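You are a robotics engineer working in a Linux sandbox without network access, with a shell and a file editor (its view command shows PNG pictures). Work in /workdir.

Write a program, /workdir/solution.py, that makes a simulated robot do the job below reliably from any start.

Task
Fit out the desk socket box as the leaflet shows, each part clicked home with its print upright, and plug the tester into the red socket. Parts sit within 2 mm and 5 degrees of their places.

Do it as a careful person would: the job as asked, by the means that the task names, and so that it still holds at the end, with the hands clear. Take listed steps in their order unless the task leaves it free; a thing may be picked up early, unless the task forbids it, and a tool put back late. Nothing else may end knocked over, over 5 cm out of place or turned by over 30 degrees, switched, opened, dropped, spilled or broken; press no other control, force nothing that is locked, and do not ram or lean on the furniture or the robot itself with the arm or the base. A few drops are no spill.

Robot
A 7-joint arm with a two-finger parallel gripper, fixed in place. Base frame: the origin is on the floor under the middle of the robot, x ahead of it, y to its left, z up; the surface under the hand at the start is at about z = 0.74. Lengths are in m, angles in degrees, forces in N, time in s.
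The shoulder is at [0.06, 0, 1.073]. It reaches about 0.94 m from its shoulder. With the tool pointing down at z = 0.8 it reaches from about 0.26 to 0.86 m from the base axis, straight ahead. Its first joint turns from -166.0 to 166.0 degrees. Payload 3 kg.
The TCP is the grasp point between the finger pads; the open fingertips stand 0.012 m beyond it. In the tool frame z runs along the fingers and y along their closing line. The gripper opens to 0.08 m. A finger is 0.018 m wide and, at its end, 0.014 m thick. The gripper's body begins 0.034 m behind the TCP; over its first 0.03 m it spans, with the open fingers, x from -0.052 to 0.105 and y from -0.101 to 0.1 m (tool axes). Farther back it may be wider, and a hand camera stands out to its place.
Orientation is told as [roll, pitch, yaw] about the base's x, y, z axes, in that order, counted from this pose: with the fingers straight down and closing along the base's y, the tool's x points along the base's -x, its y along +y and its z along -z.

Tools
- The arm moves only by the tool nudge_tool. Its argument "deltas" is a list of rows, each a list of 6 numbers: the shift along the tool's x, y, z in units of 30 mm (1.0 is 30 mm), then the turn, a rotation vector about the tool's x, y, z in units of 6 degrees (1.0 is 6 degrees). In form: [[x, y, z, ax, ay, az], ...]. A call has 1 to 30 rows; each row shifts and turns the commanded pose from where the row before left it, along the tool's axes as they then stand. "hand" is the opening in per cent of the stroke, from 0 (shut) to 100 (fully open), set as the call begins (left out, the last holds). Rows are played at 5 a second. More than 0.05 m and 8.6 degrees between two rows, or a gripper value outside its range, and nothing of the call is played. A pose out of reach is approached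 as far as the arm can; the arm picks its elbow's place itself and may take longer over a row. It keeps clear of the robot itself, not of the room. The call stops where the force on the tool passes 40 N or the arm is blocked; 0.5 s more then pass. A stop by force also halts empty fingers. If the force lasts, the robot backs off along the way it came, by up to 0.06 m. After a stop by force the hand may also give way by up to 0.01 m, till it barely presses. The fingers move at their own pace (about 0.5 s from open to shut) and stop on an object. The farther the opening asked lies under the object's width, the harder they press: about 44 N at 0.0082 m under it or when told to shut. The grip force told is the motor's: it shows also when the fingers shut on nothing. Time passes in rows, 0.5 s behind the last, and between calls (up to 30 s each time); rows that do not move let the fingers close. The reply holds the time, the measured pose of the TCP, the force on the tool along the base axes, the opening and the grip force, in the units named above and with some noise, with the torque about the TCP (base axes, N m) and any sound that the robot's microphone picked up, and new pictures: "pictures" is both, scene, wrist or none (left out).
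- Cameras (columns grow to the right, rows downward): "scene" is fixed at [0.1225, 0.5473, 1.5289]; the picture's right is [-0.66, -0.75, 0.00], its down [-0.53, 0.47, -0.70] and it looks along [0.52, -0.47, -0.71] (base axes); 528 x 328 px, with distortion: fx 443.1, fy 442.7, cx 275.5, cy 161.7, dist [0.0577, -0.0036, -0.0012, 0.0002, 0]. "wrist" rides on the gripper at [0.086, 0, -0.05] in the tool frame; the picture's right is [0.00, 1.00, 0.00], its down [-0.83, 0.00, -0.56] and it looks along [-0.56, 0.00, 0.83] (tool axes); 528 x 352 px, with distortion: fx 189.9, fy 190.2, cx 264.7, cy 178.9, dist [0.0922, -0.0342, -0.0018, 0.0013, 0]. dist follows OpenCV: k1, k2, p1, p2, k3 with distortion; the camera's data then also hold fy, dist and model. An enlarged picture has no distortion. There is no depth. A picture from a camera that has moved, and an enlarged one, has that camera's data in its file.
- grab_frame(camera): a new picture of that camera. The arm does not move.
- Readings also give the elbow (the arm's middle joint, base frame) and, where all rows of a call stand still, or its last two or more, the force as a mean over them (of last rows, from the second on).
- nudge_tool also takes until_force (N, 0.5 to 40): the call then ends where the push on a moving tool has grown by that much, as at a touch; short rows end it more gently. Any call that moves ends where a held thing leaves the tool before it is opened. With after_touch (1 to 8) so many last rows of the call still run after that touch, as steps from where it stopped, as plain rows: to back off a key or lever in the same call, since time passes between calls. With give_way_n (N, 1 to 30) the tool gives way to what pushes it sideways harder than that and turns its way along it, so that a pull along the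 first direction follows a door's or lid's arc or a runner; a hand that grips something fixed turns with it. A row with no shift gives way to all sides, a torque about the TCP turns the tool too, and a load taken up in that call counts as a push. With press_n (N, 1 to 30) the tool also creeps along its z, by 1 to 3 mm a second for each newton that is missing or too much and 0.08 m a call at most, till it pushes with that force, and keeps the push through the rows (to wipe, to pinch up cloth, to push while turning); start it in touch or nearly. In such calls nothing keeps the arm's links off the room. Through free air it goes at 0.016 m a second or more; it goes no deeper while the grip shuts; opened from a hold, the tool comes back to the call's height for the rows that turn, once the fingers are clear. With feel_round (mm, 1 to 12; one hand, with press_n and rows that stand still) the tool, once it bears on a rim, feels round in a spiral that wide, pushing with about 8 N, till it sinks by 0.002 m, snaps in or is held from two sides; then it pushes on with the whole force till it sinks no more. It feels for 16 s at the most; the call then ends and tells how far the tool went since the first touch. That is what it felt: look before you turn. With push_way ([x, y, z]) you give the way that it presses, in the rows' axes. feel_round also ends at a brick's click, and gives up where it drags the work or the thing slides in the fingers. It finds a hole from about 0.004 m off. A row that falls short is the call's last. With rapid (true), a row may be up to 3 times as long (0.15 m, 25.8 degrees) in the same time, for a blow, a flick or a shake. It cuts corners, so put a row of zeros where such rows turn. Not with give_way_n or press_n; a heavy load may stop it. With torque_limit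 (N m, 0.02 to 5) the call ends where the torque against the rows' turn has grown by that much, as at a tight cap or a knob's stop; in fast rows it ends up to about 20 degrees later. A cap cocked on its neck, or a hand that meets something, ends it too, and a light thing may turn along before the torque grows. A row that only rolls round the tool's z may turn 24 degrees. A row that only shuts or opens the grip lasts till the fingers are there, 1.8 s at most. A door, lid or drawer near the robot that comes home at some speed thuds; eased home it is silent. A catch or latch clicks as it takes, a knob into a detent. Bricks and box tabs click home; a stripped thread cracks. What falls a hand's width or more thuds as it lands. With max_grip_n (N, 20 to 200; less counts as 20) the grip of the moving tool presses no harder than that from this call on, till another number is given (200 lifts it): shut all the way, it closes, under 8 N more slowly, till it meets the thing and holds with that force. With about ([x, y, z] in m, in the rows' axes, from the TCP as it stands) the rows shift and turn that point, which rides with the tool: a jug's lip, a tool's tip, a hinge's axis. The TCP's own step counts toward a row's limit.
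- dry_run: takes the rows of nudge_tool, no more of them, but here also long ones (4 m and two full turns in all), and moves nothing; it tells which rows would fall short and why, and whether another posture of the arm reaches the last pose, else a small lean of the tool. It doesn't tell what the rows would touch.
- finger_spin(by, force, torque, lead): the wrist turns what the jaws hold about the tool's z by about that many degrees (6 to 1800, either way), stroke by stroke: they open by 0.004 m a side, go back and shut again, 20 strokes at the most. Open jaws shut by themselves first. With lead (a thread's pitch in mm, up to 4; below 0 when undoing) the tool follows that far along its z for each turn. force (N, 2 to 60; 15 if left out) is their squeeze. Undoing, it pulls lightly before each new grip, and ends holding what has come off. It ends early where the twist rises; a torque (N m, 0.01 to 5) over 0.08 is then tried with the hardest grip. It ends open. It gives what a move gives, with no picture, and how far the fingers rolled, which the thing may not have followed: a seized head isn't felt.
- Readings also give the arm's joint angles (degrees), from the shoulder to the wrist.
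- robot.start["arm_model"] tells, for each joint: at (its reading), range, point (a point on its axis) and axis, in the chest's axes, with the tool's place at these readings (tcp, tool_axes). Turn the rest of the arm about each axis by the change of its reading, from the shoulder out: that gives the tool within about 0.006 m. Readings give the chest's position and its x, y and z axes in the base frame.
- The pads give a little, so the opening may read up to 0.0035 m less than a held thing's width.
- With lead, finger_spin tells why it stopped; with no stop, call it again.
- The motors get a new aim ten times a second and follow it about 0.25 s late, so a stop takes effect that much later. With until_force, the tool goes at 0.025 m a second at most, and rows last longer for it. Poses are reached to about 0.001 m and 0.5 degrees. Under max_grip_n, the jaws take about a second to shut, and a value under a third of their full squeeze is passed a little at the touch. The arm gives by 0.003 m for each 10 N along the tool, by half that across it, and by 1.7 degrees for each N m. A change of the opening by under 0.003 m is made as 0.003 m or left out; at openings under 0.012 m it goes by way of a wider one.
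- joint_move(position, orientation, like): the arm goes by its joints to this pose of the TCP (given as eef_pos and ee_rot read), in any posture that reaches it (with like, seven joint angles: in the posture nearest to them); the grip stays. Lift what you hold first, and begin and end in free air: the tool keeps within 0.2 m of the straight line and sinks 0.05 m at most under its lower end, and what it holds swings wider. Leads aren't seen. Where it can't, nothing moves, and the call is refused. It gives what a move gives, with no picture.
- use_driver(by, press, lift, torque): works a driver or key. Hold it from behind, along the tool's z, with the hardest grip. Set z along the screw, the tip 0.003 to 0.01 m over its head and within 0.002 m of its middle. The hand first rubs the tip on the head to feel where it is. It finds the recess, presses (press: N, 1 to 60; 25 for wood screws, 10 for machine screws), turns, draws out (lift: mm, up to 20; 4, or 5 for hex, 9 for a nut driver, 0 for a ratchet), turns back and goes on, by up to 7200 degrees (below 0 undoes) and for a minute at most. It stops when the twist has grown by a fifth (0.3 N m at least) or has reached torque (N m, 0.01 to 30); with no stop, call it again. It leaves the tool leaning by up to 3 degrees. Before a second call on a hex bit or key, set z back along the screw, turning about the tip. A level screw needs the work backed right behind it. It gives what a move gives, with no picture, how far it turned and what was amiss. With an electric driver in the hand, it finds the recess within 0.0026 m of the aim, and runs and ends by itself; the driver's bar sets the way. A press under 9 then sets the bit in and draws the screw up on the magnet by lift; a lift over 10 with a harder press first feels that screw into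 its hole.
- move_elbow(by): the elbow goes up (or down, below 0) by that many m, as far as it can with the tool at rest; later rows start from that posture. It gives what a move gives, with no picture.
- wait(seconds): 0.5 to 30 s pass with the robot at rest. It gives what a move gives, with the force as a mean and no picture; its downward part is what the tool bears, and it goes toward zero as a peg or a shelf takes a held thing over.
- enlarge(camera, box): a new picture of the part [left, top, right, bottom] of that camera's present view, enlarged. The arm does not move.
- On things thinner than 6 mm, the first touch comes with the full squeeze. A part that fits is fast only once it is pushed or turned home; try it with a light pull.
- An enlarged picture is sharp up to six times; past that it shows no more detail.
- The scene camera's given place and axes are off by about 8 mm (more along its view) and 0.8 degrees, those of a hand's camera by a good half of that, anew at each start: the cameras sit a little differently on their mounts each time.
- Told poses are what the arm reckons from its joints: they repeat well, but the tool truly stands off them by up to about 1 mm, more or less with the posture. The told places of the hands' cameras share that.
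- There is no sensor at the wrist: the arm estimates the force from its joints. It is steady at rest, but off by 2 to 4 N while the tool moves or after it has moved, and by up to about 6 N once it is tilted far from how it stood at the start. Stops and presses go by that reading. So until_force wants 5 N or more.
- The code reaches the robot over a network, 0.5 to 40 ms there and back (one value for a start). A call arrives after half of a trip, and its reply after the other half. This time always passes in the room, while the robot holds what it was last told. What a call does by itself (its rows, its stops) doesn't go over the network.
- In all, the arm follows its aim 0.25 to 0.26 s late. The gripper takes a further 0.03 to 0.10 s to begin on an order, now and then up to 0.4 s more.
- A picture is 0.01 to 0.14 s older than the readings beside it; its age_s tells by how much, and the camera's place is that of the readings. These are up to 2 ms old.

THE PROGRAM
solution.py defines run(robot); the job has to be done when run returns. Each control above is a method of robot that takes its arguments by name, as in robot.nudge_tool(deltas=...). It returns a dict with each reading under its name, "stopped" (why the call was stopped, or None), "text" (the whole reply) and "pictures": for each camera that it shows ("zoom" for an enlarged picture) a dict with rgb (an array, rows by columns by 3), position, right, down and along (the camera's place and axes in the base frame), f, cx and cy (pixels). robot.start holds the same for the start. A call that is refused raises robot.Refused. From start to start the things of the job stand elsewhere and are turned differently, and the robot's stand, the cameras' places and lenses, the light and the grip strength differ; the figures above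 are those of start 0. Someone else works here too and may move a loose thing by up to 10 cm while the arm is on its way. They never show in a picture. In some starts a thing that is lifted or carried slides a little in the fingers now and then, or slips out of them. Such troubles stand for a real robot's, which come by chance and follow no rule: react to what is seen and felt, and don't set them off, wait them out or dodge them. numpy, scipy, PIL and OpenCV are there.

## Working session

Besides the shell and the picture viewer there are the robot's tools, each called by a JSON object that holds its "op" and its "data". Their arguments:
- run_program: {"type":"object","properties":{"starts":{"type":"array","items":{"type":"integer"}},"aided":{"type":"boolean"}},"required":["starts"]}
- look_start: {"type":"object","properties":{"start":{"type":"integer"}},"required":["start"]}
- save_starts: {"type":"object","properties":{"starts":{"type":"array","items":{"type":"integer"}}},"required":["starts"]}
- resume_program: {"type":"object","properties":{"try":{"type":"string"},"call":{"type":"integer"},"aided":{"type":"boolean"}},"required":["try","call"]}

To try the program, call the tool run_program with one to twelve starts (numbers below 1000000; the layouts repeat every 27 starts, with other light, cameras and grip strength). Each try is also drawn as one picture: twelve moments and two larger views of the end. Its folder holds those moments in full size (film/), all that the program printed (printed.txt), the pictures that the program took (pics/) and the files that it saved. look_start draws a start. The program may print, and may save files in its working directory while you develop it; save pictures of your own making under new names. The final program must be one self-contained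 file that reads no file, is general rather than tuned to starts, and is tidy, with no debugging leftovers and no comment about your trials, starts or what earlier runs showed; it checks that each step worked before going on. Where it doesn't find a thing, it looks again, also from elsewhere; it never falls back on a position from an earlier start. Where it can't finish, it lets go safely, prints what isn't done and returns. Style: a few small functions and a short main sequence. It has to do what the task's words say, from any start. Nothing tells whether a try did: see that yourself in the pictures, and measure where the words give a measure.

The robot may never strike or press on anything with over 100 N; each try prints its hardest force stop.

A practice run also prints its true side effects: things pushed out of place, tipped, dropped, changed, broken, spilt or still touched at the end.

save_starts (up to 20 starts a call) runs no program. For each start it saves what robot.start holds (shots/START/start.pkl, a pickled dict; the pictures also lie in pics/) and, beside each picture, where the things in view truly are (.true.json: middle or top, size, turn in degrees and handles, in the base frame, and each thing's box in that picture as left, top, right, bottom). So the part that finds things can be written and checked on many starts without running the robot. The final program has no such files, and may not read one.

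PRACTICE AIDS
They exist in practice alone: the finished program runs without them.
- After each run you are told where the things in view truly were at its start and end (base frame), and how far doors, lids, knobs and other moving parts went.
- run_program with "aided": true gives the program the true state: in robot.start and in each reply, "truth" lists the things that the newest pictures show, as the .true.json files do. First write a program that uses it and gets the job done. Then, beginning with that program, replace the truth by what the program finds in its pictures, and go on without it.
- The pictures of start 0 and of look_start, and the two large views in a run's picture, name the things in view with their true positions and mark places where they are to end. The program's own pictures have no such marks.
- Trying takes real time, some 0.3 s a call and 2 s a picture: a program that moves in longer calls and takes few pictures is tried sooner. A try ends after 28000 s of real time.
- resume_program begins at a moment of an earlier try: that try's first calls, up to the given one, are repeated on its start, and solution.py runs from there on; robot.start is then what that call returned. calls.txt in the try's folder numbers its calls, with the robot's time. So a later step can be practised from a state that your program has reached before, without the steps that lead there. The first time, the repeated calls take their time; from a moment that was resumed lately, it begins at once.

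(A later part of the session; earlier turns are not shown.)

```bash
cd /workdir && cat src/90_job.py src/exp.py src/x2.py src/x7.py src/x8.py; cat sm.sh tr.sh
```

```text
# ---------------------------------------------------------------- taking and fitting parts

Seat = collections.namedtuple('Seat', 'host place entry')
SEATS = {name: Seat('box', (x, 0, 13), 28) for name, (x, _) in BAYS.items()}
SEATS.update({name: Seat('data', (*hole, 18), 18.2) for name, hole in JACK_HOLES.items()})
SEATS.update(bezel=Seat('box', (0, 0, 26), 14), tester=Seat('red', (0, 0, 39.3), PIN_LENGTH))
STEPS = (('red', 'white', 'data', 'charger', 'switch'), ('yellow', 'blue'), ('bezel',), ('tester',))
HOVER = 12 * MM
PUSHES = ((13 * MM, 30), (24 * MM, 36))


def close_up(cell, thing):
    return cell.eye.look(thing.outline(thing.pose, 0.008))


def measure(thing, view, leeway):
    """The quality and pose of a thing, from a picture of where it should be."""
    start = slide(thing, thing.pose, [view], 3 * MM)
    return best_of(thing, [refine(thing, thing.pose, [view], leeway, start=start)], [view])


def check_place(cell, thing):
    """Take a thing's exact place, unless it is hidden. A loose thing has to be where it was."""
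    view, loose = close_up(cell, thing), thing in cell.loose()
    if in_sight(thing, view):
        leeway = slack([5, 5, 1], [0.3, 0.3, 5]) if loose else slack([2, 2, 1], [0.1, 0.1, 0.3 if thing.long else 1])
        score, T = measure(thing, view, leeway)
        if loose and score < DOUBTFUL:
            thing.lose()
            raise Setback(f'the {thing.name} is not where it was')
        thing.pose = T


def check_hold(cell):
    """Measure how the held thing sits between the fingers. It can slide and turn along the pads only."""
    thing, tool = cell.held, cell.arm.tool
    thing.pose, axes = tool @ inverse(cell.grip), tool[:3, :3]
    views, fits = [close_up(cell, thing)], []
    # The turn of a small thing shows less well, so it takes more to believe in it.
    play, doubt = (4, 0.04) if thing.half.max() > 0.016 else (1.5, 0.07)
    leeway = slack([5, 0.5, 5], [0.5, play, 0.5], axes)
    for angle, sag in itertools.product((0, -5, 5, -12, 12, -22, 22), (0, 7 * MM)):
        guess = raised(tool, -sag) @ turn(Y, angle) @ inverse(cell.grip)
        starts = [guess, slide(thing, guess, views, 6 * MM, axes.T[::2])]
        score, T = best_of(thing, [refine(thing, T, views, leeway) for T in starts], views)
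        fits.append((score - doubt * bool(angle) - 2 * sag, T))
    score, T = better(*fits)
    require(score > POOR, f'the {thing.name} is not in the fingers as it was taken')
    require(thing.long or print_match(thing, T @ turn(Z, 180), views) < print_match(thing, T, views) + 0.05,
            f'the {thing.name} is the other way round')
    thing.pose, cell.grip = T, inverse(T) @ tool


def check_home(cell, thing):
    """The part has to be seen where it is believed to be."""
    score, T = measure(thing, close_up(cell, thing), slack([3, 3, 5], [3, 3, 3]))
    require(score > DOUBTFUL and np.less(gap(T, thing.pose), (2.5 * MM, 5)).all(), f'the {thing.name} does not look home')


def over(goal, grip, height):
    """The tool's pose that holds a thing so high above the rim of its goal."""
    return raised(goal.pose, goal.entry + height) @ grip


def take(cell, thing, plan):
    """Shut the fingers on the thing and lift it a little. False if it is fast."""
    arm, tool = cell.arm, skewed(thing.pose, plan.skew) @ plan.grip
    up = way_out(thing, tool)
    arm.grip(plan.opening)
    travel(cell, shift(0.05 * up) @ tool)
    check_place(cell, thing)
    place = skewed(thing.pose, plan.skew)
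    tool = place @ plan.grip
    arm.settle(shift(0.04 * up) @ tool)
    if not arm.sink(0.04, 8, 4 * MM, up):
        require(gap(arm.tool, tool)[0] < 2.5 * MM, f'the fingers met something on the way to the {thing.name}')
        arm.glide(raised(arm.tool, 0.5 * MM))
    arm.grip(0)
    require(abs(arm.width - plan.span + MM) < 4 * MM, f'the fingers missed the {thing.name}')
    cell.held, cell.origin, arm.clicked = thing, place, False
    thing.trail.append(place[:3, 3])
    cell.grip = plan.grip @ shift(carry(inverse(tool), arm.tool[None, :3, 3])[0] * [1, 0, 1])
    came_up = arm.sink(-0.03, 12, 5 * MM)
    require(came_up or arm.tool[2, 3] < tool[2, 3] + 5 * MM, f'the {thing.name} did not come up with the hand')
    return came_up


def work_loose(cell):
    """Rock a held part that is wedged, under a light pull, until it comes up."""
    arm = cell.arm
    for pull in (4 * MM, 6 * MM, 8 * MM):
        arm.wiggle(raised(arm.tool, pull), 2.5 * MM)
        arm.glide(arm.tool)
        if arm.sink(-0.03, 12, 5 * MM):
            return
    raise Setback(f'the {cell.held.name} is stuck')


def let_go(cell, T=None):
    """Take the load off, open the fingers a little and rise. What they held is then expected at T."""
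    arm, up = cell.arm, way_out(cell.held, cell.arm.tool)
    arm.glide(arm.tool)
    if cell.held:
        cell.held.pose, cell.held = T, None
    arm.grip(arm.width + 0.01)
    arm.glide(shift(0.04 * up) @ arm.aim, 0.01)


def feel_way_in(arm, rim):
    """Rub the held part in widening circles on the rim that it has met. True once it has slipped in."""
    touch = arm.tool[2, 3] - rim[2, 3]
    for radius in (1, 1.8, 2.6) if touch < 2 * MM else ():
        arm.wiggle(raised(rim, touch - 4.5 * MM), radius * MM)
        if arm.tool[2, 3] - rim[2, 3] < touch - 2.3 * MM:
            return arm.glide(arm.tool)
    return False


def line_up(cell, goal):
    """Bring the held thing over its goal by eye, and past the rim if there is one. Gives the way left to go."""
    arm = cell.arm
    for _ in range(3):
        travel(cell, over(goal, cell.grip, HOVER))
        check_hold(cell)
        if goal.host in cell.loose():
            check_place(cell, goal.host)
        arm.settle(over(goal, cell.grip, 2.5 * MM))
        if not goal.entry or arm.sink(8.5 * MM, 6) or feel_way_in(arm, over(goal, cell.grip, 0)):
            return arm.tool[2, 3] - (goal.pose @ cell.grip)[2, 3]
    raise Setback(f'the {cell.held.name} does not go into the {goal.host.name}')


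def set_down(cell, goal):
    arm = cell.arm
    arm.sink(line_up(cell, goal) + 7 * MM, 5)
    require(abs(arm.tool[2, 3] - (goal.pose @ cell.grip)[2, 3]) < 4.5 * MM, f'the {cell.held.name} finds no footing')
    let_go(cell, goal.pose)


def push_home(cell, home, way):
    """Push the held part this way into its host, and harder unless it clicks. Then let go."""
    arm = cell.arm
    for overshoot, force in PUSHES:
        arm.sink(way + overshoot, force)
        if arm.clicked:
            break
        arm.glide(arm.tool)
        way = 0
    let_go(cell, home.pose)


def recover(cell):
    """After a setback, get the hand free. What it still holds goes back to where it came from."""
    arm = cell.arm
    for _ in range(3):
        if cell.held:
            arm.grip(0)
            cell.held.pose = arm.tool @ inverse(cell.grip)
            if arm.width < 5 * MM:
                cell.held.lose()
                cell.held = None
        with setbacks_told():
            if cell.held and gap(cell.held.pose, cell.origin)[0] > 5 * MM:
                travel(cell, raised(cell.origin @ cell.grip, 0.025))
                arm.sink(0.04, 5)
            return let_go(cell, cell.origin)
    arm.sink(arm.tool[2, 3] - cell.desk.height, 5)
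    let_go(cell)


def prepare(cell, thing, homes):
    """Find the part and plan its next move: aside, onto the block, or into its home."""
    block = cell.things['block']
    if block.pose is None:
        locate(cell, block)
    locate(cell, thing, homes[0].pose if thing.misses else None)
    return cell.planner.next_move(thing, homes, block)


def carry_out(cell, thing, plan, home):
    """Make the planned move. True if that has brought the part home."""
    goal = plan.goal
    if goal.entry and cell.hand_room(over(goal, plan.grip, HOVER)[None])[0] > 3 * MM:
        # Seen from where the hand will bring the part, the small errors of arm and camera cancel.
        travel(cell, over(goal, plan.grip, HOVER))
        check_place(cell, goal.host)
    if not take(cell, thing, plan):
        if gap(cell.origin, home.pose)[0] < 3 * MM:
            push_home(cell, home, 0)
            return True
        work_loose(cell)
    if goal.host is not home.host:
        set_down(cell, goal)
        return False
    push_home(cell, home, line_up(cell, goal))
    if not cell.arm.clicked:
        thing.misses += 1
        if thing.long and thing.misses % 2 == 0:
            # The bezel looks alike from both sides, but clicks only face up.
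            thing.pose = thing.pose @ turn(X, 180)
        raise Setback(f'the {thing.name} did not click')
    check_home(cell, thing)
    return True


def fit(cell, name):
    """Bring one part from where it lies to its place. False if that has not worked yet."""
    thing, seat = cell.things[name], SEATS[name]
    host, place = cell.things[seat.host], np.array(seat.place) * MM
    homes = [Goal(shift(place) @ turn(Z, yaw), host, seat.entry * MM) for yaw in (0, 180)[:1 + thing.dark_foot]]
    for _ in range(8):
        tools = []
        try:
            plan = prepare(cell, thing, homes)
            tools = [skewed(thing.pose, plan.skew) @ plan.grip, plan.goal.pose @ plan.grip]
            if carry_out(cell, thing, plan, homes[0]):
                host.fitted.append((thing, place))
                cell.fixed.append(thing)
                return True
        except Setback as setback:
            print(f'Setback: {setback}.')
            recover(cell)
            if not tools:
                thing.lose()
                break
            cell.planner.failures += tools
    return False


def do_step(cell, names):
    """Fit the parts of one step of the leaflet. One that fails is tried again after the others."""
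    for _ in range(4):
        names = [name for name in names if not fit(cell, name)]
    require(not names, 'a step of the leaflet cannot be finished')


def run(robot):
    cell = Cell(robot)
    with setbacks_told():
        measure_box(cell, find_box(cell))
        survey(cell, NEAR_BOX)
        for names in STEPS:
            do_step(cell, names)
    cell.arm.glide(cell.aloft(cell.arm.aim, 0.15), 0.02)
    undone = [cell.things[name].name for names in STEPS for name in names if cell.things[name] not in cell.fixed]
    print(f'Not fitted: {", ".join(undone)}.' if undone else 'All parts are home, and the tester is plugged in.')


# ======== dev harness
import pickle, sys, time, traceback, os
LOG, OUT, CALLS, TRUTH = [], [], [0], {}
_NAMES = {'white socket module': 'white', 'red socket module': 'red', 'switch module': 'switch', 'charger module': 'charger', 'data module': 'data', 'yellow network jack': 'yellow', 'blue network jack': 'blue', 'socket box bezel': 'bezel', 'socket tester': 'tester'}
CELL = [None]
def say(*a):
    OUT.append(__import__('re').sub(r' +', ' ', f'[{CALLS[0]}] ' + ' '.join(str(x) for x in a)).replace('[ ', '[').replace(' ]', ']'))
def _stack():
    f, names = sys._getframe(2), []
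    while f and f.f_code.co_name != 'run':
        if not f.f_code.co_name.startswith(('_', '<')): names.append(f.f_code.co_name)
        f = f.f_back
    return '/'.join(names[::-1])
class _Robot:
    def __init__(self, robot, start):
        self._r, self.start, self.Refused = robot, start, robot.Refused
    def __getattr__(self, name):
        def _call(**kw):
            CALLS[0] += 1
            try: r = getattr(self._r, name)(**kw)
            except self.Refused as e:
                CALLS[0] -= 1; say('REFUSED', name, np.round(CELL[0].arm.posture), CELL[0].arm.tool[:3, 3].round(3), {k: np.round(v, 3) for k, v in kw.items()}, str(e)[:60]); raise
            for t in r.get('truth') or []:
                TRUTH[_NAMES.get(t['name'], t['name'])] = t
            c = CELL[0]
            if name == 'enlarge':
                p = dict(r['pictures']['zoom']); p['rgb'] = cv2.imencode('.png', p['rgb'])[1]
                LOG.append(dict(call=CALLS[0], tag=_stack().replace('close_up/', ''), pic=p, tool=c.arm.tool, w=c.arm.width, truth=r.get('truth'), corr=c.eye.correction.copy(), balance=c.eye.balance, poses={n: t.pose for n, t in c.things.items()}, held=c.held and c.held.name, grip=c.grip, walls=c.desk.walls, height=c.desk.height, fitted={n: [(_key(p), x) for p, x in t.fitted] for n, t in c.things.items()}))
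                say('  pic', len(LOG) - 1, _stack().replace('close_up/', '').split('/')[-3])
            else:
                T = told_pose(r); e = step_between(c.arm.aim, T) if name == 'nudge_tool' else np.zeros(6)
                say('   ', _stack().replace('do_step/', '').replace('fit/', '').replace('carry_out/', '').replace('prepare/', '').replace('/glide', ''), 't%.0f' % r['time_s'], (T[:3, 3] * 1000).round(1), 'err', (e[:3] * 1000).round(1), np.degrees(e[3:]).round(2), 'F', np.round(r['force'], 1), 'w%.1f/%.0f' % (r['grip_width'] * 1000, r['finger_force']), r.get('heard') or '', (r['stopped'] or '')[:60])
            return r
        return _call
def _err(name, T=None):
    c = CELL[0]; th = __import__('copy').copy(c.things[name])
    if T is not None: th.pose = T
    if th.pose is None: return f'{name}:None'
    if name not in TRUTH: return f'{name}:{(th.pose[:3, 3] * 1000).round(1)}'
    t = TRUTH[name]; mid = carry(th.pose, ((th.corners.min(0) + th.corners.max(0)) / 2)[None])[0]
    return f"{name}: d{((mid - t['centre']) * 1000).round(1)} tilt {np.degrees(np.arccos(np.clip(th.pose[2, 2], -1, 1))):.1f}/{t['tilt']} yaw {bearing(th.pose[:3, 0]):.1f}/{t['yaw']} z {t['centre'][2]}"
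def _key(thing): return [n for n, t in CELL[0].things.items() if t is thing][0]
def _wrap(name, after):
    f = globals()[name]
    def _g(*a, **k):
        t = time.process_time(); r = f(*a, **k); say(name, after(r, *a), '(%.1fs)' % (time.process_time() - t)); return r
    globals()[name] = _g
def _state(label):
    c = CELL[0]
    pickle.dump(dict(call=CALLS[0], poses={n: t.pose for n, t in c.things.items()}, corr=c.eye.correction, balance=c.eye.balance, desk=(c.desk.height, c.desk.frame, c.desk.bare.astype(np.float16), c.desk.walls), fitted={n: [(_key(p), x) for p, x in t.fitted] for n, t in c.things.items()}, fixed=[_key(t) for t in c.fixed], aim=c.arm.aim, posture=c.arm.posture, start=START[0]), open(f'state_{label}.pkl', 'wb'))
START, _Q = [None], [0]
_quality = quality
def quality(*a):
    _Q[0] = _quality(*a); return _Q[0]
_wrap('measure_box', lambda r, c, v: f"{_err('box')} yaw {bearing(c.things['box'].pose[:3, 0]):.2f} corr {(step_between(np.eye(4), c.eye.correction) * 1000).round(1)}")
_wrap('find_loose', lambda r, c, things, *a: ' | '.join(_err(_key(t)) for t in things))
_wrap('inspect', lambda r, c, t: _err(_key(t)) + ' q%.2f' % _quality.__call__(t, t.pose, [VIEW[0]]))
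_wrap('measure', lambda r, t, *a: _err(_key(t), r[1]) + ' q%.2f' % r[0] + f' moved {(step_between(t.pose, r[1])[:3] * 1000).round(1)}')
_wrap('hunt', lambda r, c, t, *a: _err(_key(t), r))
_wrap('tumbled', lambda r, t, *a: _err(_key(t), r[1]) + ' q%.2f' % r[0])
_wrap('check_hold', lambda r, c: _err(_key(c.held)) + f' grip {(c.grip[:3, 3] * 1000).round(1)} q{_quality(c.held, c.held.pose, [VIEW[0]]):.2f}')
VIEW = [None]
_enl = Eye.enlarge
def _enlarge(self, *a):
    VIEW[0] = _enl(self, *a); return VIEW[0]
Eye.enlarge = _enlarge
_next = Planner.next_move
def _next_move(self, thing, *a):
    t = time.process_time(); p = _next(self, thing, *a); A, B = thing.pose @ p.grip, p.goal.pose @ p.grip
    say('plan', thing.name, 'cost %.1f' % p.cost, 'grip', (p.grip[:3, 3] * 1000).round(1), 'span %.0f skew %d' % (p.span * 1000, p.skew), 'tilts %.0f %.0f' % (tilt_of(A), tilt_of(B)), 'goal', p.goal.pose[:3, 3].round(3), '(%.1fs)' % (time.process_time() - t)); return p
Planner.next_move = _next_move
_print = print
def print(*a):
    say('PRINT', *a)
_fit = fit
def fit(cell, name):
    if cell.things[name] in cell.fixed: return True
    _state(name if not os.path.exists(f'state_{name}.pkl') else f'{name}{CALLS[0]}'); say('==== fit', name)
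    if name == os.environ.get('X', STOP): raise SystemExit
    return _fit(cell, name)
_Cell, _run = Cell, run
RESUME, STOP = None, None
def Cell(robot):
    c = CELL[0] = _Cell(robot)
    if RESUME:
        s = RESUME
        for n, T in s['poses'].items(): c.things[n].pose = T
        c.eye.correction, c.eye.balance, c.fixed = s['corr'], s['balance'], [c.things[n] for n in s['fixed']]
        c.desk.height, c.desk.frame, c.desk.bare, c.desk.walls = s['desk'][0], s['desk'][1], s['desk'][2].astype(np.float32), s['desk'][3]
        for n, l in s['fitted'].items(): c.things[n].fitted = [(c.things[p], x) for p, x in l]
        c.arm.read(robot._r.start); c.arm.aim = s['aim']; CALLS[0] = s['call']
        globals().update(find_box=lambda c: None, measure_box=lambda c, v: None)
        real = survey
        def _skip(*a): globals()['survey'] = real
        globals()['survey'] = _skip
    return c
def run(robot):
    global RESUME
    np.set_printoptions(precision=4, suppress=True, linewidth=200)
    if robot.start['time_s'] > 1: RESUME = pickle.load(open('/workdir/resume.pkl', 'rb'))
    START[0] = RESUME['start'] if RESUME else dict(robot.start)
    t0 = time.time()
    try:
        _run(_Robot(robot, START[0]))
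    except SystemExit:
        pass
    except Exception:
        say(traceback.format_exc()); _print(traceback.format_exc()[-70:])
    finally:
        say('real %.0f cpu %.0f' % (time.time() - t0, time.process_time()))
        pickle.dump(LOG, open('log.pkl', 'wb')); open('trace.txt', 'w').write('\n'.join(OUT) + '\n')
_line_up, _DROPPED, _RNG = line_up, set(), [None]
def line_up(cell, goal):
    arm = cell.arm
    _RNG[0] = rng = _RNG[0] or np.random.default_rng(int(abs(START[0]['eef_pos'][0]) * 1e4) + SEED)
    key = (cell.held.name, goal.host and goal.host.name)
    if goal.host and key not in _DROPPED:
        _DROPPED.add(key)
        if rng.random() < (0.3 if goal.host.name == 'wooden block' else 0.7):
            travel(cell, shift([*rng.normal(0, 0.016, 2), 0]) @ over(goal, cell.grip, rng.uniform(0.02, 0.04)))
            say('PRINT DROP', *key); arm.grip(0.08 if arm.width > 0.04 else 0.05); arm.glide(raised(arm.aim, 0.02))
            raise Setback('dropped')
    return _line_up(cell, goal)
SEED = 0
_line_up, _COUNT, _RNG = line_up, collections.Counter(), [None]
def line_up(cell, goal):
    arm, k = cell.arm, cell.kinematics
    _RNG[0] = rng = _RNG[0] or np.random.default_rng(int(abs(START[0]['eef_pos'][0]) * 1e4) + SEED)
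    name = cell.held.name
    if _COUNT[name] < 2 and rng.random() < 0.35:
        way = route(cell, over(goal, cell.grip, HOVER), 0.075)
        if way:
            _COUNT[name] += 1
            s = rng.uniform(0, len(way) - 1); n = int(s); q = way[n][1] + (s - n) * (way[n + 1][1] - way[n][1])
            if arm.glide(way[0][0], 0.025) and all(arm.swing(T, p) for T, p in way[1:n + 1]): arm.swing(k.tool_at(q), q)
            say('PRINT DROP', name); arm.grip(0.08 if arm.width > 0.04 else 0.05); arm.glide(raised(arm.aim, 0.02))
            raise Setback('dropped')
    return _line_up(cell, goal)
SEED = 0
def do_step(cell, names):
    k, arm = cell.kinematics, cell.arm
    th = cell.things['red']; locate(cell, th); p = cell.planner.picks(th, th.pose, [th.handle])[0]
    take(cell, th, p._replace(grip=p.grip[p.cost.argmin()]))
    for a, b in pickle.load(open('/workdir/tmp/refused.pkl', 'rb')):
        a, b = np.array(a), np.array(b)
        if k.tool_at(a)[0, 3] > 0.8: continue
        A, B = k.tool_at(a), k.tool_at(b)
        if not reach(cell, raised(A, 0.06)) or not arm.swing(A, a): say('PRINT noway'); continue
        say('PRINT at', a, b, 'whole', arm.swing(B, b), 'rot %.0f' % gap(A, B)[1], arm.width)
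        if abs(arm.posture - a).max() < 15:
            for n in (2, 4, 8):
                res = []
                for s in np.linspace(0, 1, n + 1)[1:]:
                    q = a + s * (b - a); res.append(arm.swing(k.tool_at(q), q))
                    if not res[0]: break
                say('PRINT   parts', res, 'end', (arm.posture - b).round())
                if res[0]: break
    raise SystemExit
#!/bin/bash
# sm.sh NNN : setbacks and endings of a batch
for d in /workdir/runs/$1_start*; do echo "--- $(basename $d) picks $(grep -c ' plan ' $d/trace.txt) wiggles $(grep -c 'wiggle' $d/trace.txt) refused $(grep -c REFUSED $d/trace.txt) $(tail -1 $d/trace.txt)"; grep -hE "PRINT|Error|^Setback|[a-z]\.Setback" $d/trace.txt | sed -E 's/PRINT (Setback: )?//; s/; the commanded pose.*//; s/the arm was stopped: (stopped in row [0-9]+: )?//' | cut -c1-90 | head -${2:-12} | grep -v "^\[[0-9]*\] dropped" | sed -E "s/ (socket|module|jack|wooden)//g; s/the //g" | tr "\n" " "; echo; done
#!/bin/bash
# tr.sh run_startK from to : compact trace between two calls
awk -v a=$2 -v b=$3 '{n=substr($1,2)+0; if(n>=a&&n<=b) print}' /workdir/runs/$1/trace.txt | grep -v "settle\|find_loose (" | sed -E 's/ err \[[^]]*\] \[[^]]*\]//; s/locate\/inspect\/next_viewpoint\/reach_any/view/; s/stopped in row [0-9]+: //; s/ \([0-9.]+s\)$//' | sed "s#move_on/##; s#travel/reach#travel#" | cut -c1-${4:-130}
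```

```bash
cd /workdir && grep -nE "hunt |tumbled |PRINT|==== |inspect " runs/027_start65/trace.txt | grep -v "pic " | grep -v "^[0-9]*:\[[0-9]*\] *locate" | cut -c1-170 | sed -n 1,80p
```

```text
21:[18] ==== fit red
26:[21] inspect red: d[0.2 -1.4 0.5] tilt 0.1/0 yaw 130.9/-49.0 z 0.761 q0.92 (1.8s)
42:[33] PRINT DROP red socket
45:[35] PRINT Setback: dropped.
56:[45] hunt red: d[0.5 -2.2 -0.4] tilt 180.0/180 yaw 54.9/-36.0 z 0.761 (1.6s)
69:[56] inspect red: d[0. -1.4 0.2] tilt 179.9/180 yaw -125.2/-36.0 z 0.761 q0.73 (8.8s)
104:[86] inspect red: d[0.3 -1.6 -0.] tilt 90.0/90 yaw -104.5/75.0 z 0.789 q0.88 (1.6s)
120:[99] PRINT DROP red socket
123:[101] PRINT Setback: dropped.
134:[111] hunt red: d[-0.2 -1.2 1.5] tilt 180.0/180 yaw -30.3/-120.0 z 0.761 (1.4s)
143:[118] inspect red: d[-0.7 -0.8 1.2] tilt 179.9/180 yaw -30.1/-120.0 z 0.761 q0.83 (4.3s)
177:[147] inspect red: d[-0.7 -1.6 -0.2] tilt 90.0/90 yaw 62.9/-75.0 z 0.789 q0.82 (1.9s)
207:[172] inspect red: d[-0.6 -1.1 0.1] tilt 0.1/0 yaw -13.9/-14.0 z 0.787 q0.91 (2.0s)
236:[195] ==== fit white
241:[198] inspect white: d[0.2 -0.8 0.6] tilt 0.1/0 yaw 103.1/103.0 z 0.761 q0.88 (1.7s)
273:[224] ==== fit data
278:[227] inspect data: d[-0.4 -0.3 0.8] tilt 0.1/0 yaw 113.3/113.0 z 0.761 q0.89 (1.2s)
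308:[251] ==== fit charger
315:[256] inspect charger: d[-0.4 -0.3 1.] tilt 90.1/90 yaw -140.2/86.0 z 0.751 q0.90 (1.3s)
345:[281] inspect charger: d[-0.9 -1.2 1.3] tilt 0.0/0 yaw -45.0/-45.0 z 0.787 q0.87 (0.6s)
381:[311] ==== fit switch
386:[314] inspect switch: d[-1.1 -0.2 0.9] tilt 90.0/90 yaw -174.9/148.0 z 0.751 q0.90 (0.5s)
422:[345] inspect switch: d[1.1 -1.6 0.9] tilt 90.0/90 yaw 35.1/-31.0 z 0.751 q0.90 (0.5s)
457:[374] inspect switch: d[-1.1 -1.4 -0.7] tilt 0.5/0 yaw -14.6/-15.0 z 0.788 q0.77 (0.6s)
492:[403] ==== fit yellow
497:[406] inspect yellow: d[-0.3 -0.7 2.1] tilt 90.0/90 yaw -39.8/-119.0 z 0.747 q0.91 (0.6s)
515:[421] PRINT DROP yellow jack
518:[423] PRINT Setback: dropped.
529:[433] hunt yellow: d[0.5 -0.7 1.] tilt 90.0/90 yaw -64.9/-163.0 z 0.747 (0.9s)
534:[436] inspect yellow: d[-0. -0.6 1.5] tilt 90.0/90 yaw -20.8/-163.0 z 0.747 q0.88 (0.9s)
564:[461] inspect yellow: d[0.4 -0.7 1.5] tilt 90.0/90 yaw -55.1/150.0 z 0.747 q0.86 (0.6s)
581:[475] PRINT Setback: the arm was stopped: the held thing left the tool; the commanded pose is now the measured one.
592:[485] tumbled yellow: d[-0.6 -0.2 0.8] tilt 91.0/90 yaw 138.1/-42.0 z 0.748 q0.71 (2.2s)
593:[485] hunt yellow: d[-0.6 -0.2 0.8] tilt 91.0/90 yaw 138.1/-42.0 z 0.748 (2.8s)
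598:[488] inspect yellow: d[-0.3 -1.4 1.6] tilt 90.0/90 yaw -42.1/-42.0 z 0.748 q0.83 (0.5s)
614:[501] PRINT DROP yellow jack
617:[503] PRINT Setback: dropped.
628:[513] hunt yellow: d[-0.5 -1.2 0.7] tilt 90.0/90 yaw 96.4/-84.0 z 0.748 (0.6s)
633:[516] inspect yellow: d[-1.1 -1.4 1.6] tilt 90.0/90 yaw -83.4/-84.0 z 0.748 q0.87 (0.6s)
667:[545] inspect yellow: d[-0.5 -1.2 1.9] tilt 0.1/0 yaw -164.4/-165.0 z 0.781 q0.82 (0.5s)
703:[575] ==== fit blue
710:[580] inspect blue: d[0.2 -0.5 1.4] tilt 90.0/90 yaw -66.8/159.0 z 0.747 q0.88 (1.1s)
724:[591] PRINT Setback: the blue jack did not come up with the hand.
735:[601] hunt blue: d[1. -1.4 0.8] tilt 90.0/90 yaw -85.5/-86.0 z 0.748 (0.7s)
740:[604] inspect blue: d[0.2 -1.4 1.6] tilt 90.0/90 yaw -85.3/-86.0 z 0.748 q0.89 (0.7s)
756:[617] PRINT Setback: the arm was stopped: the held thing left the tool; the commanded pose is now the measured one.
767:[627] hunt blue: d[0.1 -1.5 0.3] tilt 90.0/90 yaw -9.6/-10.0 z 0.748 (0.7s)
772:[630] inspect blue: d[0.2 -1.6 0.9] tilt 90.0/90 yaw -8.9/-10.0 z 0.748 q0.86 (0.5s)
787:[642] PRINT Setback: the arm was stopped: stopped in row 2: the held thing left the tool; the commanded pose is now the measured one.
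798:[652] hunt blue: d[0.6 -0.6 1.1] tilt 0.0/0 yaw -6.9/-7.0 z 0.755 (0.6s)
803:[655] inspect blue: d[-0. -0.5 1.8] tilt 0.1/0 yaw -6.5/-7.0 z 0.755 q0.83 (0.5s)
828:[676] PRINT DROP blue jack
831:[678] PRINT Setback: dropped.
842:[688] tumbled blue: d[-0.3 -1.1 0.6] tilt 0.5/0 yaw -39.4/-40.0 z 0.755 q0.67 (2.3s)
843:[688] hunt blue: d[-0.3 -1.2 1.1] tilt 0.0/0 yaw -39.1/-40.0 z 0.755 (3.0s)
848:[691] inspect blue: d[-0.8 -1.1 1.9] tilt 0.0/0 yaw -39.9/-40.0 z 0.755 q0.82 (0.6s)
878:[715] ==== fit bezel
883:[718] inspect bezel: d[0.6 0.5 0.6] tilt 0.0/0 yaw -32.3/-33.0 z 0.746 q0.87 (0.5s)
917:[747] inspect bezel: d[0. -0.6 0.2] tilt 0.0/0 yaw 120.3/120.0 z 0.746 q0.90 (0.6s)
941:[767] PRINT DROP bezel
944:[769] PRINT Setback: dropped.
955:[779] tumbled bezel: d[-318.8 -234. 19.3] tilt 11.8/14 yaw -159.6/49.0 z 0.775 q0.57 (2.4s)
956:[779] hunt bezel: d[-318.8 -234. 19.3] tilt 11.8/14 yaw -159.6/49.0 z 0.775 (3.2s)
977:[779] PRINT Setback: the bezel is not where it seemed to be.
984:[785] tumbled bezel: d[-387.9 -248.1 30.9] tilt 23.9/14 yaw -156.8/49.0 z 0.775 q0.64 (2.4s)
985:[785] hunt bezel: d[-387.9 -248.1 30.9] tilt 23.9/14 yaw -156.8/49.0 z 0.775 (3.2s)
1006:[785] PRINT Setback: the bezel is not where it seemed to be.
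1020:[797] tumbled bezel: d[-187.5 -366.8 22.2] tilt 21.6/14 yaw 7.9/49.0 z 0.775 q0.39 (2.4s)
1021:[797] hunt bezel:None (3.2s)
1028:[803] tumbled bezel: d[-323.5 -194.4 18.9] tilt 91.0/14 yaw 21.4/49.0 z 0.775 q0.70 (2.4s)
1029:[803] hunt bezel: d[-323.5 -194.4 18.9] tilt 91.0/14 yaw 21.4/49.0 z 0.775 (3.2s)
1038:[805] PRINT Setback: the bezel is no longer where it was.
1054:[819] tumbled bezel: d[-294. -360.2 29.1] tilt 97.7/14 yaw -33.4/49.0 z 0.775 q0.37 (2.5s)
1055:[819] hunt bezel:None (3.3s)
1062:[825] tumbled bezel: d[-287. -367.4 24.6] tilt 88.8/14 yaw 150.0/49.0 z 0.775 q0.37 (2.8s)
1063:[825] hunt bezel:None (3.6s)
1071:[832] tumbled bezel: d[1.6 0.6 -6.2] tilt 18.9/14 yaw 49.6/49.0 z 0.775 q0.52 (3.1s)
1072:[832] hunt bezel: d[1.6 0.6 -6.2] tilt 18.9/14 yaw 49.6/49.0 z 0.775 (4.0s)
1079:[837] tumbled bezel: d[0.7 -1. 0.1] tilt 13.8/14 yaw 49.4/49.0 z 0.775 q0.86 (2.1s)
1080:[837] inspect bezel: d[0.7 -1. 0.1] tilt 13.8/14 yaw 49.4/49.0 z 0.775 q0.89 (3.2s)
```

```bash
cd /workdir; cat dev.py; cat t22.py
```

```text
# dev helpers: offline views from logs, overlays
import pickle, time, json, glob, types, numpy as np, cv2
src=''.join(open(f).read() for f in sorted(glob.glob('/workdir/src/[0-9][0-9]_*.py')))
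exec(compile(src,'sol','exec'))
np.set_printoptions(precision=3,suppress=True,linewidth=200)
def fake_eye(things):
    e=Eye.__new__(Eye); e.desk=Desk(things.values()); e.correction=np.eye(4); e.balance=np.ones(3,np.float32); e.arm=types.SimpleNamespace(tool=np.eye(4),width=0.08); return e
def mkview(eye,l):
    eye.arm.tool=l['tool'] if 'tool' in l else pose(l['R'],l['p']); eye.arm.width=l.get('w',0.08); return View(eye,l['pic'])
def overlay(view,things,scale=1,poses=None):
    im=np.ascontiguousarray(np.clip(view.image,0,255).astype(np.uint8)[:352,:,::-1])
    im=cv2.resize(im,None,fx=scale,fy=scale,interpolation=cv2.INTER_CUBIC)
    for k,t in enumerate(things):
        T=t.pose if poses is None else poses[k]
        if T is None: continue
        e=Edges(view,t,T,np.zeros(3))
        if not len(e.model): continue
        s=e.support(T)
        for p,o in zip(view.project(carry(T,e.model[:,0])),s):
            cv2.circle(im,tuple(np.int32(((p+0.5)*scale-0.5)*16)),12,(255,0,255) if o>0.5 else (255,255,0),-1,cv2.LINE_AA,4)
    out=np.zeros((int(352*scale),int(528*scale),3),np.uint8); out[:im.shape[0],:im.shape[1]]=im[:out.shape[0],:out.shape[1]]
    return out
def sheet(ims,cols,out='/workdir/tmp/m.png'):
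    ims=list(ims)
    while len(ims)%cols: ims.append(ims[0]*0)
    cv2.imwrite(out,np.vstack([np.hstack(ims[k:k+cols]) for k in range(0,len(ims),cols)]))
NAMES={'white socket module':'white','red socket module':'red','switch module':'switch','charger module':'charger','data module':'data','yellow network jack':'yellow','blue network jack':'blue','socket box bezel':'bezel','socket tester':'tester'}
def truth_pose(th,t):
    n=NAMES[t['name']]; T=shift(t['centre'])@turn(Z,t['yaw'])
    if t['tilt']>45: T=T@(turn(X,90)@shift([0,0,0.0095]) if n=='tester' else turn(Y,-90))
    if n=='switch': T=T@shift([0,0,-0.001])
    return n,T
def load(run,s,far=True):
    L=pickle.load(open(f'/workdir/runs/{run}_start{s}/log.pkl','rb'))
    th=make_things(); eye=fake_eye(th); V=[mkview(eye,l) for l in L]; eye.balance_on_desk(V[0]); box=th['box']
    C=V[0].camera; c=C[:3,3]+C[:3,2]*0.5
    q,T=search(box,[V[0]],c,0.35,0.74); q2,box.pose=search(box,[V[1]],T[:3,3],0.02,0.74)
    for k in range(3,7): calibrate(box,V[1:k])
    calibrate(box,V[1:6])
    return L,th,eye,V
def state_cell(path):
    s=pickle.load(open(path,'rb')); c=Cell(types.SimpleNamespace(start=s['start']))
    for n,T in s['poses'].items(): c.things[n].pose=T
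    c.eye.correction,c.eye.balance,c.fixed=s['corr'],s['balance'],[c.things[n] for n in s['fixed']]
    c.desk.height,c.desk.frame,c.desk.bare,c.desk.walls=s['desk'][0],s['desk'][1],s['desk'][2].astype(np.float32),s['desk'][3]
    for n,l in s['fitted'].items(): c.things[n].fitted=[(c.things[p],x) for p,x in l]
    c.arm.aim=c.arm.tool=s['aim']; c.arm.posture=s['posture']
    return c
def loadlog(d):
    L=pickle.load(open(f'/workdir/runs/{d}/log.pkl','rb'))
    for l in L: l['pic']['rgb']=cv2.imdecode(l['pic']['rgb'],1)
    return L
def logview(l,th=None):
    th=th or make_things(); eye=fake_eye(th); eye.correction=l['corr']; eye.balance=l['balance']
    for n,T in l['poses'].items(): th[n].pose=T
    for n,ls in l.get('fitted',{}).items(): th[n].fitted=[(th[p],x) for p,x in ls]
    eye.desk.walls=l.get('walls',[]); eye.desk.height=l.get('height',0.74)
    return th,mkview(eye,l)
# benchmark of tumbled on all logged calls: t22.py runs...
from dev import *
import sys,re,multiprocessing as mp
KEY={v:k for k,v in NAMES.items()}
def cases(run):
    pics=[]; out=[]
    for line in open(f'/workdir/runs/{run}/trace.txt'):
        m=re.match(r'\[\d+\] pic (\d+) (\w+)',line)
        if m:
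            k,tag=int(m[1]),m[2]
            if pics and pics[-1][1]!=tag: pics=[]
            pics.append((k,tag))
        m=re.match(r'\[(\d+)\] tumbled (\w+):',line)
        if m: out.append((m[2],[k for k,_ in pics][-3:],pics[-1][1]))
    return out
def one(run):
    L=loadlog(run); res=[]
    for name,pics,tag in cases(run):
        th,v=logview(L[pics[-1]]); V=[mkview(v.eye,L[k]) for k in pics]; t=th[name]
        trs=[x for k in pics for x in L[k]['truth'] or [] if NAMES.get(x['name'])==name]
        if not trs: continue
        tr=trs[-1]
        if tag=='inspect': c,radius=np.array(tr['centre'])+[0.004,-0.004,0],0.02
        else: c,radius=np.array(tr['centre'])+[0.02,-0.02,0],0.12+t.half.max(); t.pose=None
        t0=time.process_time(); q,T=tumbled(t,V,c,radius); dt=time.process_time()-t0
        if T is None: res.append((False,f'{run} {name} {pics} NONE')); continue
        mid=carry(T,((t.corners.min(0)+t.corners.max(0))/2)[None])[0]; d=np.linalg.norm(mid-tr['centre'])*1000; tilt=np.degrees(np.arccos(np.clip(T[2,2],-1,1)))
        ok=d<4 and min(abs(tilt-tr['tilt']),abs(180-tilt-tr['tilt']) if t.long else 99)<5
        res.append((ok,f"{run} {name} {pics} {tag} q{q:.2f} d{d:.0f} tilt {tilt:.0f}/{tr['tilt']} {dt:.1f}s"))
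    return res
if __name__=='__main__':
    R=sum(mp.Pool(2).map(one,sys.argv[1:],1),[])
    for ok,s in R:
        if not ok: print(s)
    print(sum(ok for ok,_ in R),'of',len(R))
```

```bash
cd /workdir && export OMP_NUM_THREADS=1 OPENBLAS_NUM_THREADS=1 && sed -n 930,990p runs/027_start65/trace.txt | grep -v REFUSED | cut -c1-150; cat showm.py
```

```text
[757] measure bezel: d[-0.6 -0.2 0.6] tilt 0.2/0 yaw 120.3/120.0 z 0.746 q0.82 moved [-0.6 0.4 0.4] (0.0s)
[758] take/settle/follow t1073 [120.7 577.2 797.5] err [0.3 0.4 0.4] [0.16 -0.01 -0.09] F [-0.3 -1.2 1.1] w76.2/0 
[759] take/settle/follow t1074 [120.6 577. 797.4] err [0.4 0.5 0.5] [0.22 0.07 -0.15] F [-0.3 -1.2 1.] w76.2/0 
[760] take/settle/follow t1075 [119.7 576.8 796.3] err [-0.3 0.4 -0.4] [0.35 0.03 -0.21] F [0.5 -0.5 1.6] w76.2/0 
[761] take/settle/follow t1075 [120.8 576.3 797.3] err [0.3 -0.1 0.] [-0.02 -0.14 -0.27] F [-0.3 -0.5 0.4] w76.2/0 
[762] take/sink/follow t1078 [121. 576.2 757.6] err [0.5 -0.2 0.3] [-0.02 -0.14 -0.27] F [0.3 -1.4 1.8] w76.2/0 
[763] take/grip/follow t1079 [121. 576.2 757.5] err [0.5 -0.2 0.2] [-0.1 -0.19 0.03] F [0.5 -1.1 1.2] w57.2/37 
[764] take/sink/follow t1081 [120.9 576.6 787.] err [0.4 0.2 -0.3] [-0.02 -0.14 0.13] F [-0.9 -0.6 -0.7] w57.2/37 
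[765] line_up/follow t1082 [120.4 576.4 833.8] err [-0.1 0. 0.4] [-0.1 -0.19 0.13] F [-1.3 -0.7 -1.6] w57.2/37 
[766] line_up/swing t1084 [182.4 593. 835.1] err [0. 0. 0.] [0. 0. 0.] F [-1.5 -0.1 1.] w57.2/37 
[767] line_up/swing t1085 [226.1 605.5 834.7] err [0. 0. 0.] [0. 0. 0.] F [-2. -1.4 -0.8] w57.2/37 
[767] PRINT DROP bezel
[768] line_up/grip/follow t1086 [225.9 605.2 835.1] err [-0.3 -0. -0.] [0.17 -0.08 0.21] F [-0.7 -0.7 0.9] w80.0/0 
[769] line_up/follow t1086 [226.2 605.1 855.4] err [0. -0.1 0.3] [0.17 -0.08 0.21] F [-1. -0.5 -0.9] w80.0/0 
[769] PRINT Setback: dropped.
[770] recover/grip/follow t1088 [226.1 605.1 854.8] err [-0.1 -0.1 -0.3] [0.11 -0.15 0.21] F [-1.4 -0.4 -0.4] w0.0/28 
[771] recover/let_go/follow t1088 [226.1 605.1 854.8] err [0. 0. 0.] [0. -0. 0.] F [-1.4 -0.3 -0.4] w0.0/29 
[772] recover/let_go/grip/follow t1089 [226.1 605.1 854.8] err [0. 0. 0.] [0. -0. 0.] F [-1.4 -0.3 -0.5] w10.0/0 
[773] recover/let_go/follow t1090 [226.1 605.7 894.4] err [0.3 0.4 -0.4] [0. -0. 0.] F [-0.9 0.4 -0.7] w10.0/0 
[774] locate/guesses/hunt/look_round/reach_any/reach/swing t1092 [229.3 617.1 988.7] err [0. 0. 0.] [0. 0. 0.] F [-0.3 0.4 -0.8] w10.0/0 
[775] pic 161 look_round
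[776] locate/guesses/hunt/look_round/reach_any/reach/swing t1095 [292.7 599.1 979.4] err [0. 0. 0.] [0. 0. 0.] F [-0.8 -0.6 0.2] w10.0/0 
[777] pic 162 look_round
[778] locate/guesses/hunt/look_round/reach_any/reach/swing t1101 [166.8 633.6 979.5] err [0. 0. 0.] [0. 0. 0.] F [1. -1. -0.8] w10.0/0 
[779] pic 163 look_round
[779] tumbled bezel: d[-318.8 -234. 19.3] tilt 11.8/14 yaw -159.6/49.0 z 0.775 q0.57 (2.4s)
[779] hunt bezel: d[-318.8 -234. 19.3] tilt 11.8/14 yaw -159.6/49.0 z 0.775 (3.2s)
[779] PRINT Setback: the bezel is not where it seemed to be.
[780] locate/guesses/hunt/look_round/reach_any/reach/swing t1108 [121.6 589.5 988.2] err [0. 0. 0.] [0. 0. 0.] F [-0.3 -0.3 0.1] w10.0/0 
[781] pic 164 look_round
[782] locate/guesses/hunt/look_round/reach_any/reach/swing t1111 [186.4 581.5 979.6] err [0. 0. 0.] [0. 0. 0.] F [-0.6 -0.4 0.2] w10.0/0 
[783] pic 165 look_round
[784] locate/guesses/hunt/look_round/reach_any/reach/swing t1117 [57. 595.4 979.2] err [0. 0. 0.] [0. 0. 0.] F [-1.3 -0.5 -0.4] w10.0/0 
[785] pic 166 look_round
[785] tumbled bezel: d[-387.9 -248.1 30.9] tilt 23.9/14 yaw -156.8/49.0 z 0.775 q0.64 (2.4s)
[785] hunt bezel: d[-387.9 -248.1 30.9] tilt 23.9/14 yaw -156.8/49.0 z 0.775 (3.2s)
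# showm.py "[(run,pic),...]" cols scale [raw]
from dev import *
import sys,functools
loadlog=functools.cache(loadlog); ims=[]; sc=float(sys.argv[3])
for r,k in eval(sys.argv[1]):
    L=loadlog(r); l=L[k]; nxt=L[min(k+1,len(L)-1)]; th,v=logview(l)
    if not 'measure' in l['tag']:
        for n,T in nxt['poses'].items():
            if T is not None and not (nxt['held'] and not l['held']): th[n].pose=T
    im=overlay(v,list(th.values()) if len(sys.argv)<5 else [])
    cv2.putText(im,f"{r} {k} {l['tag'].split('/')[-3]}",(4,14),0,0.5,(0,255,255),1); ims.append(cv2.resize(im,None,fx=sc,fy=sc,interpolation=cv2.INTER_AREA))
sheet(ims,int(sys.argv[2]))
```

```bash
cd /workdir && export OMP_NUM_THREADS=1 OPENBLAS_NUM_THREADS=1 && python3 showm.py "[('027_start65',k) for k in (161,162,163,164,165,166)]" 3 0.9
```

```text
(no output)
```

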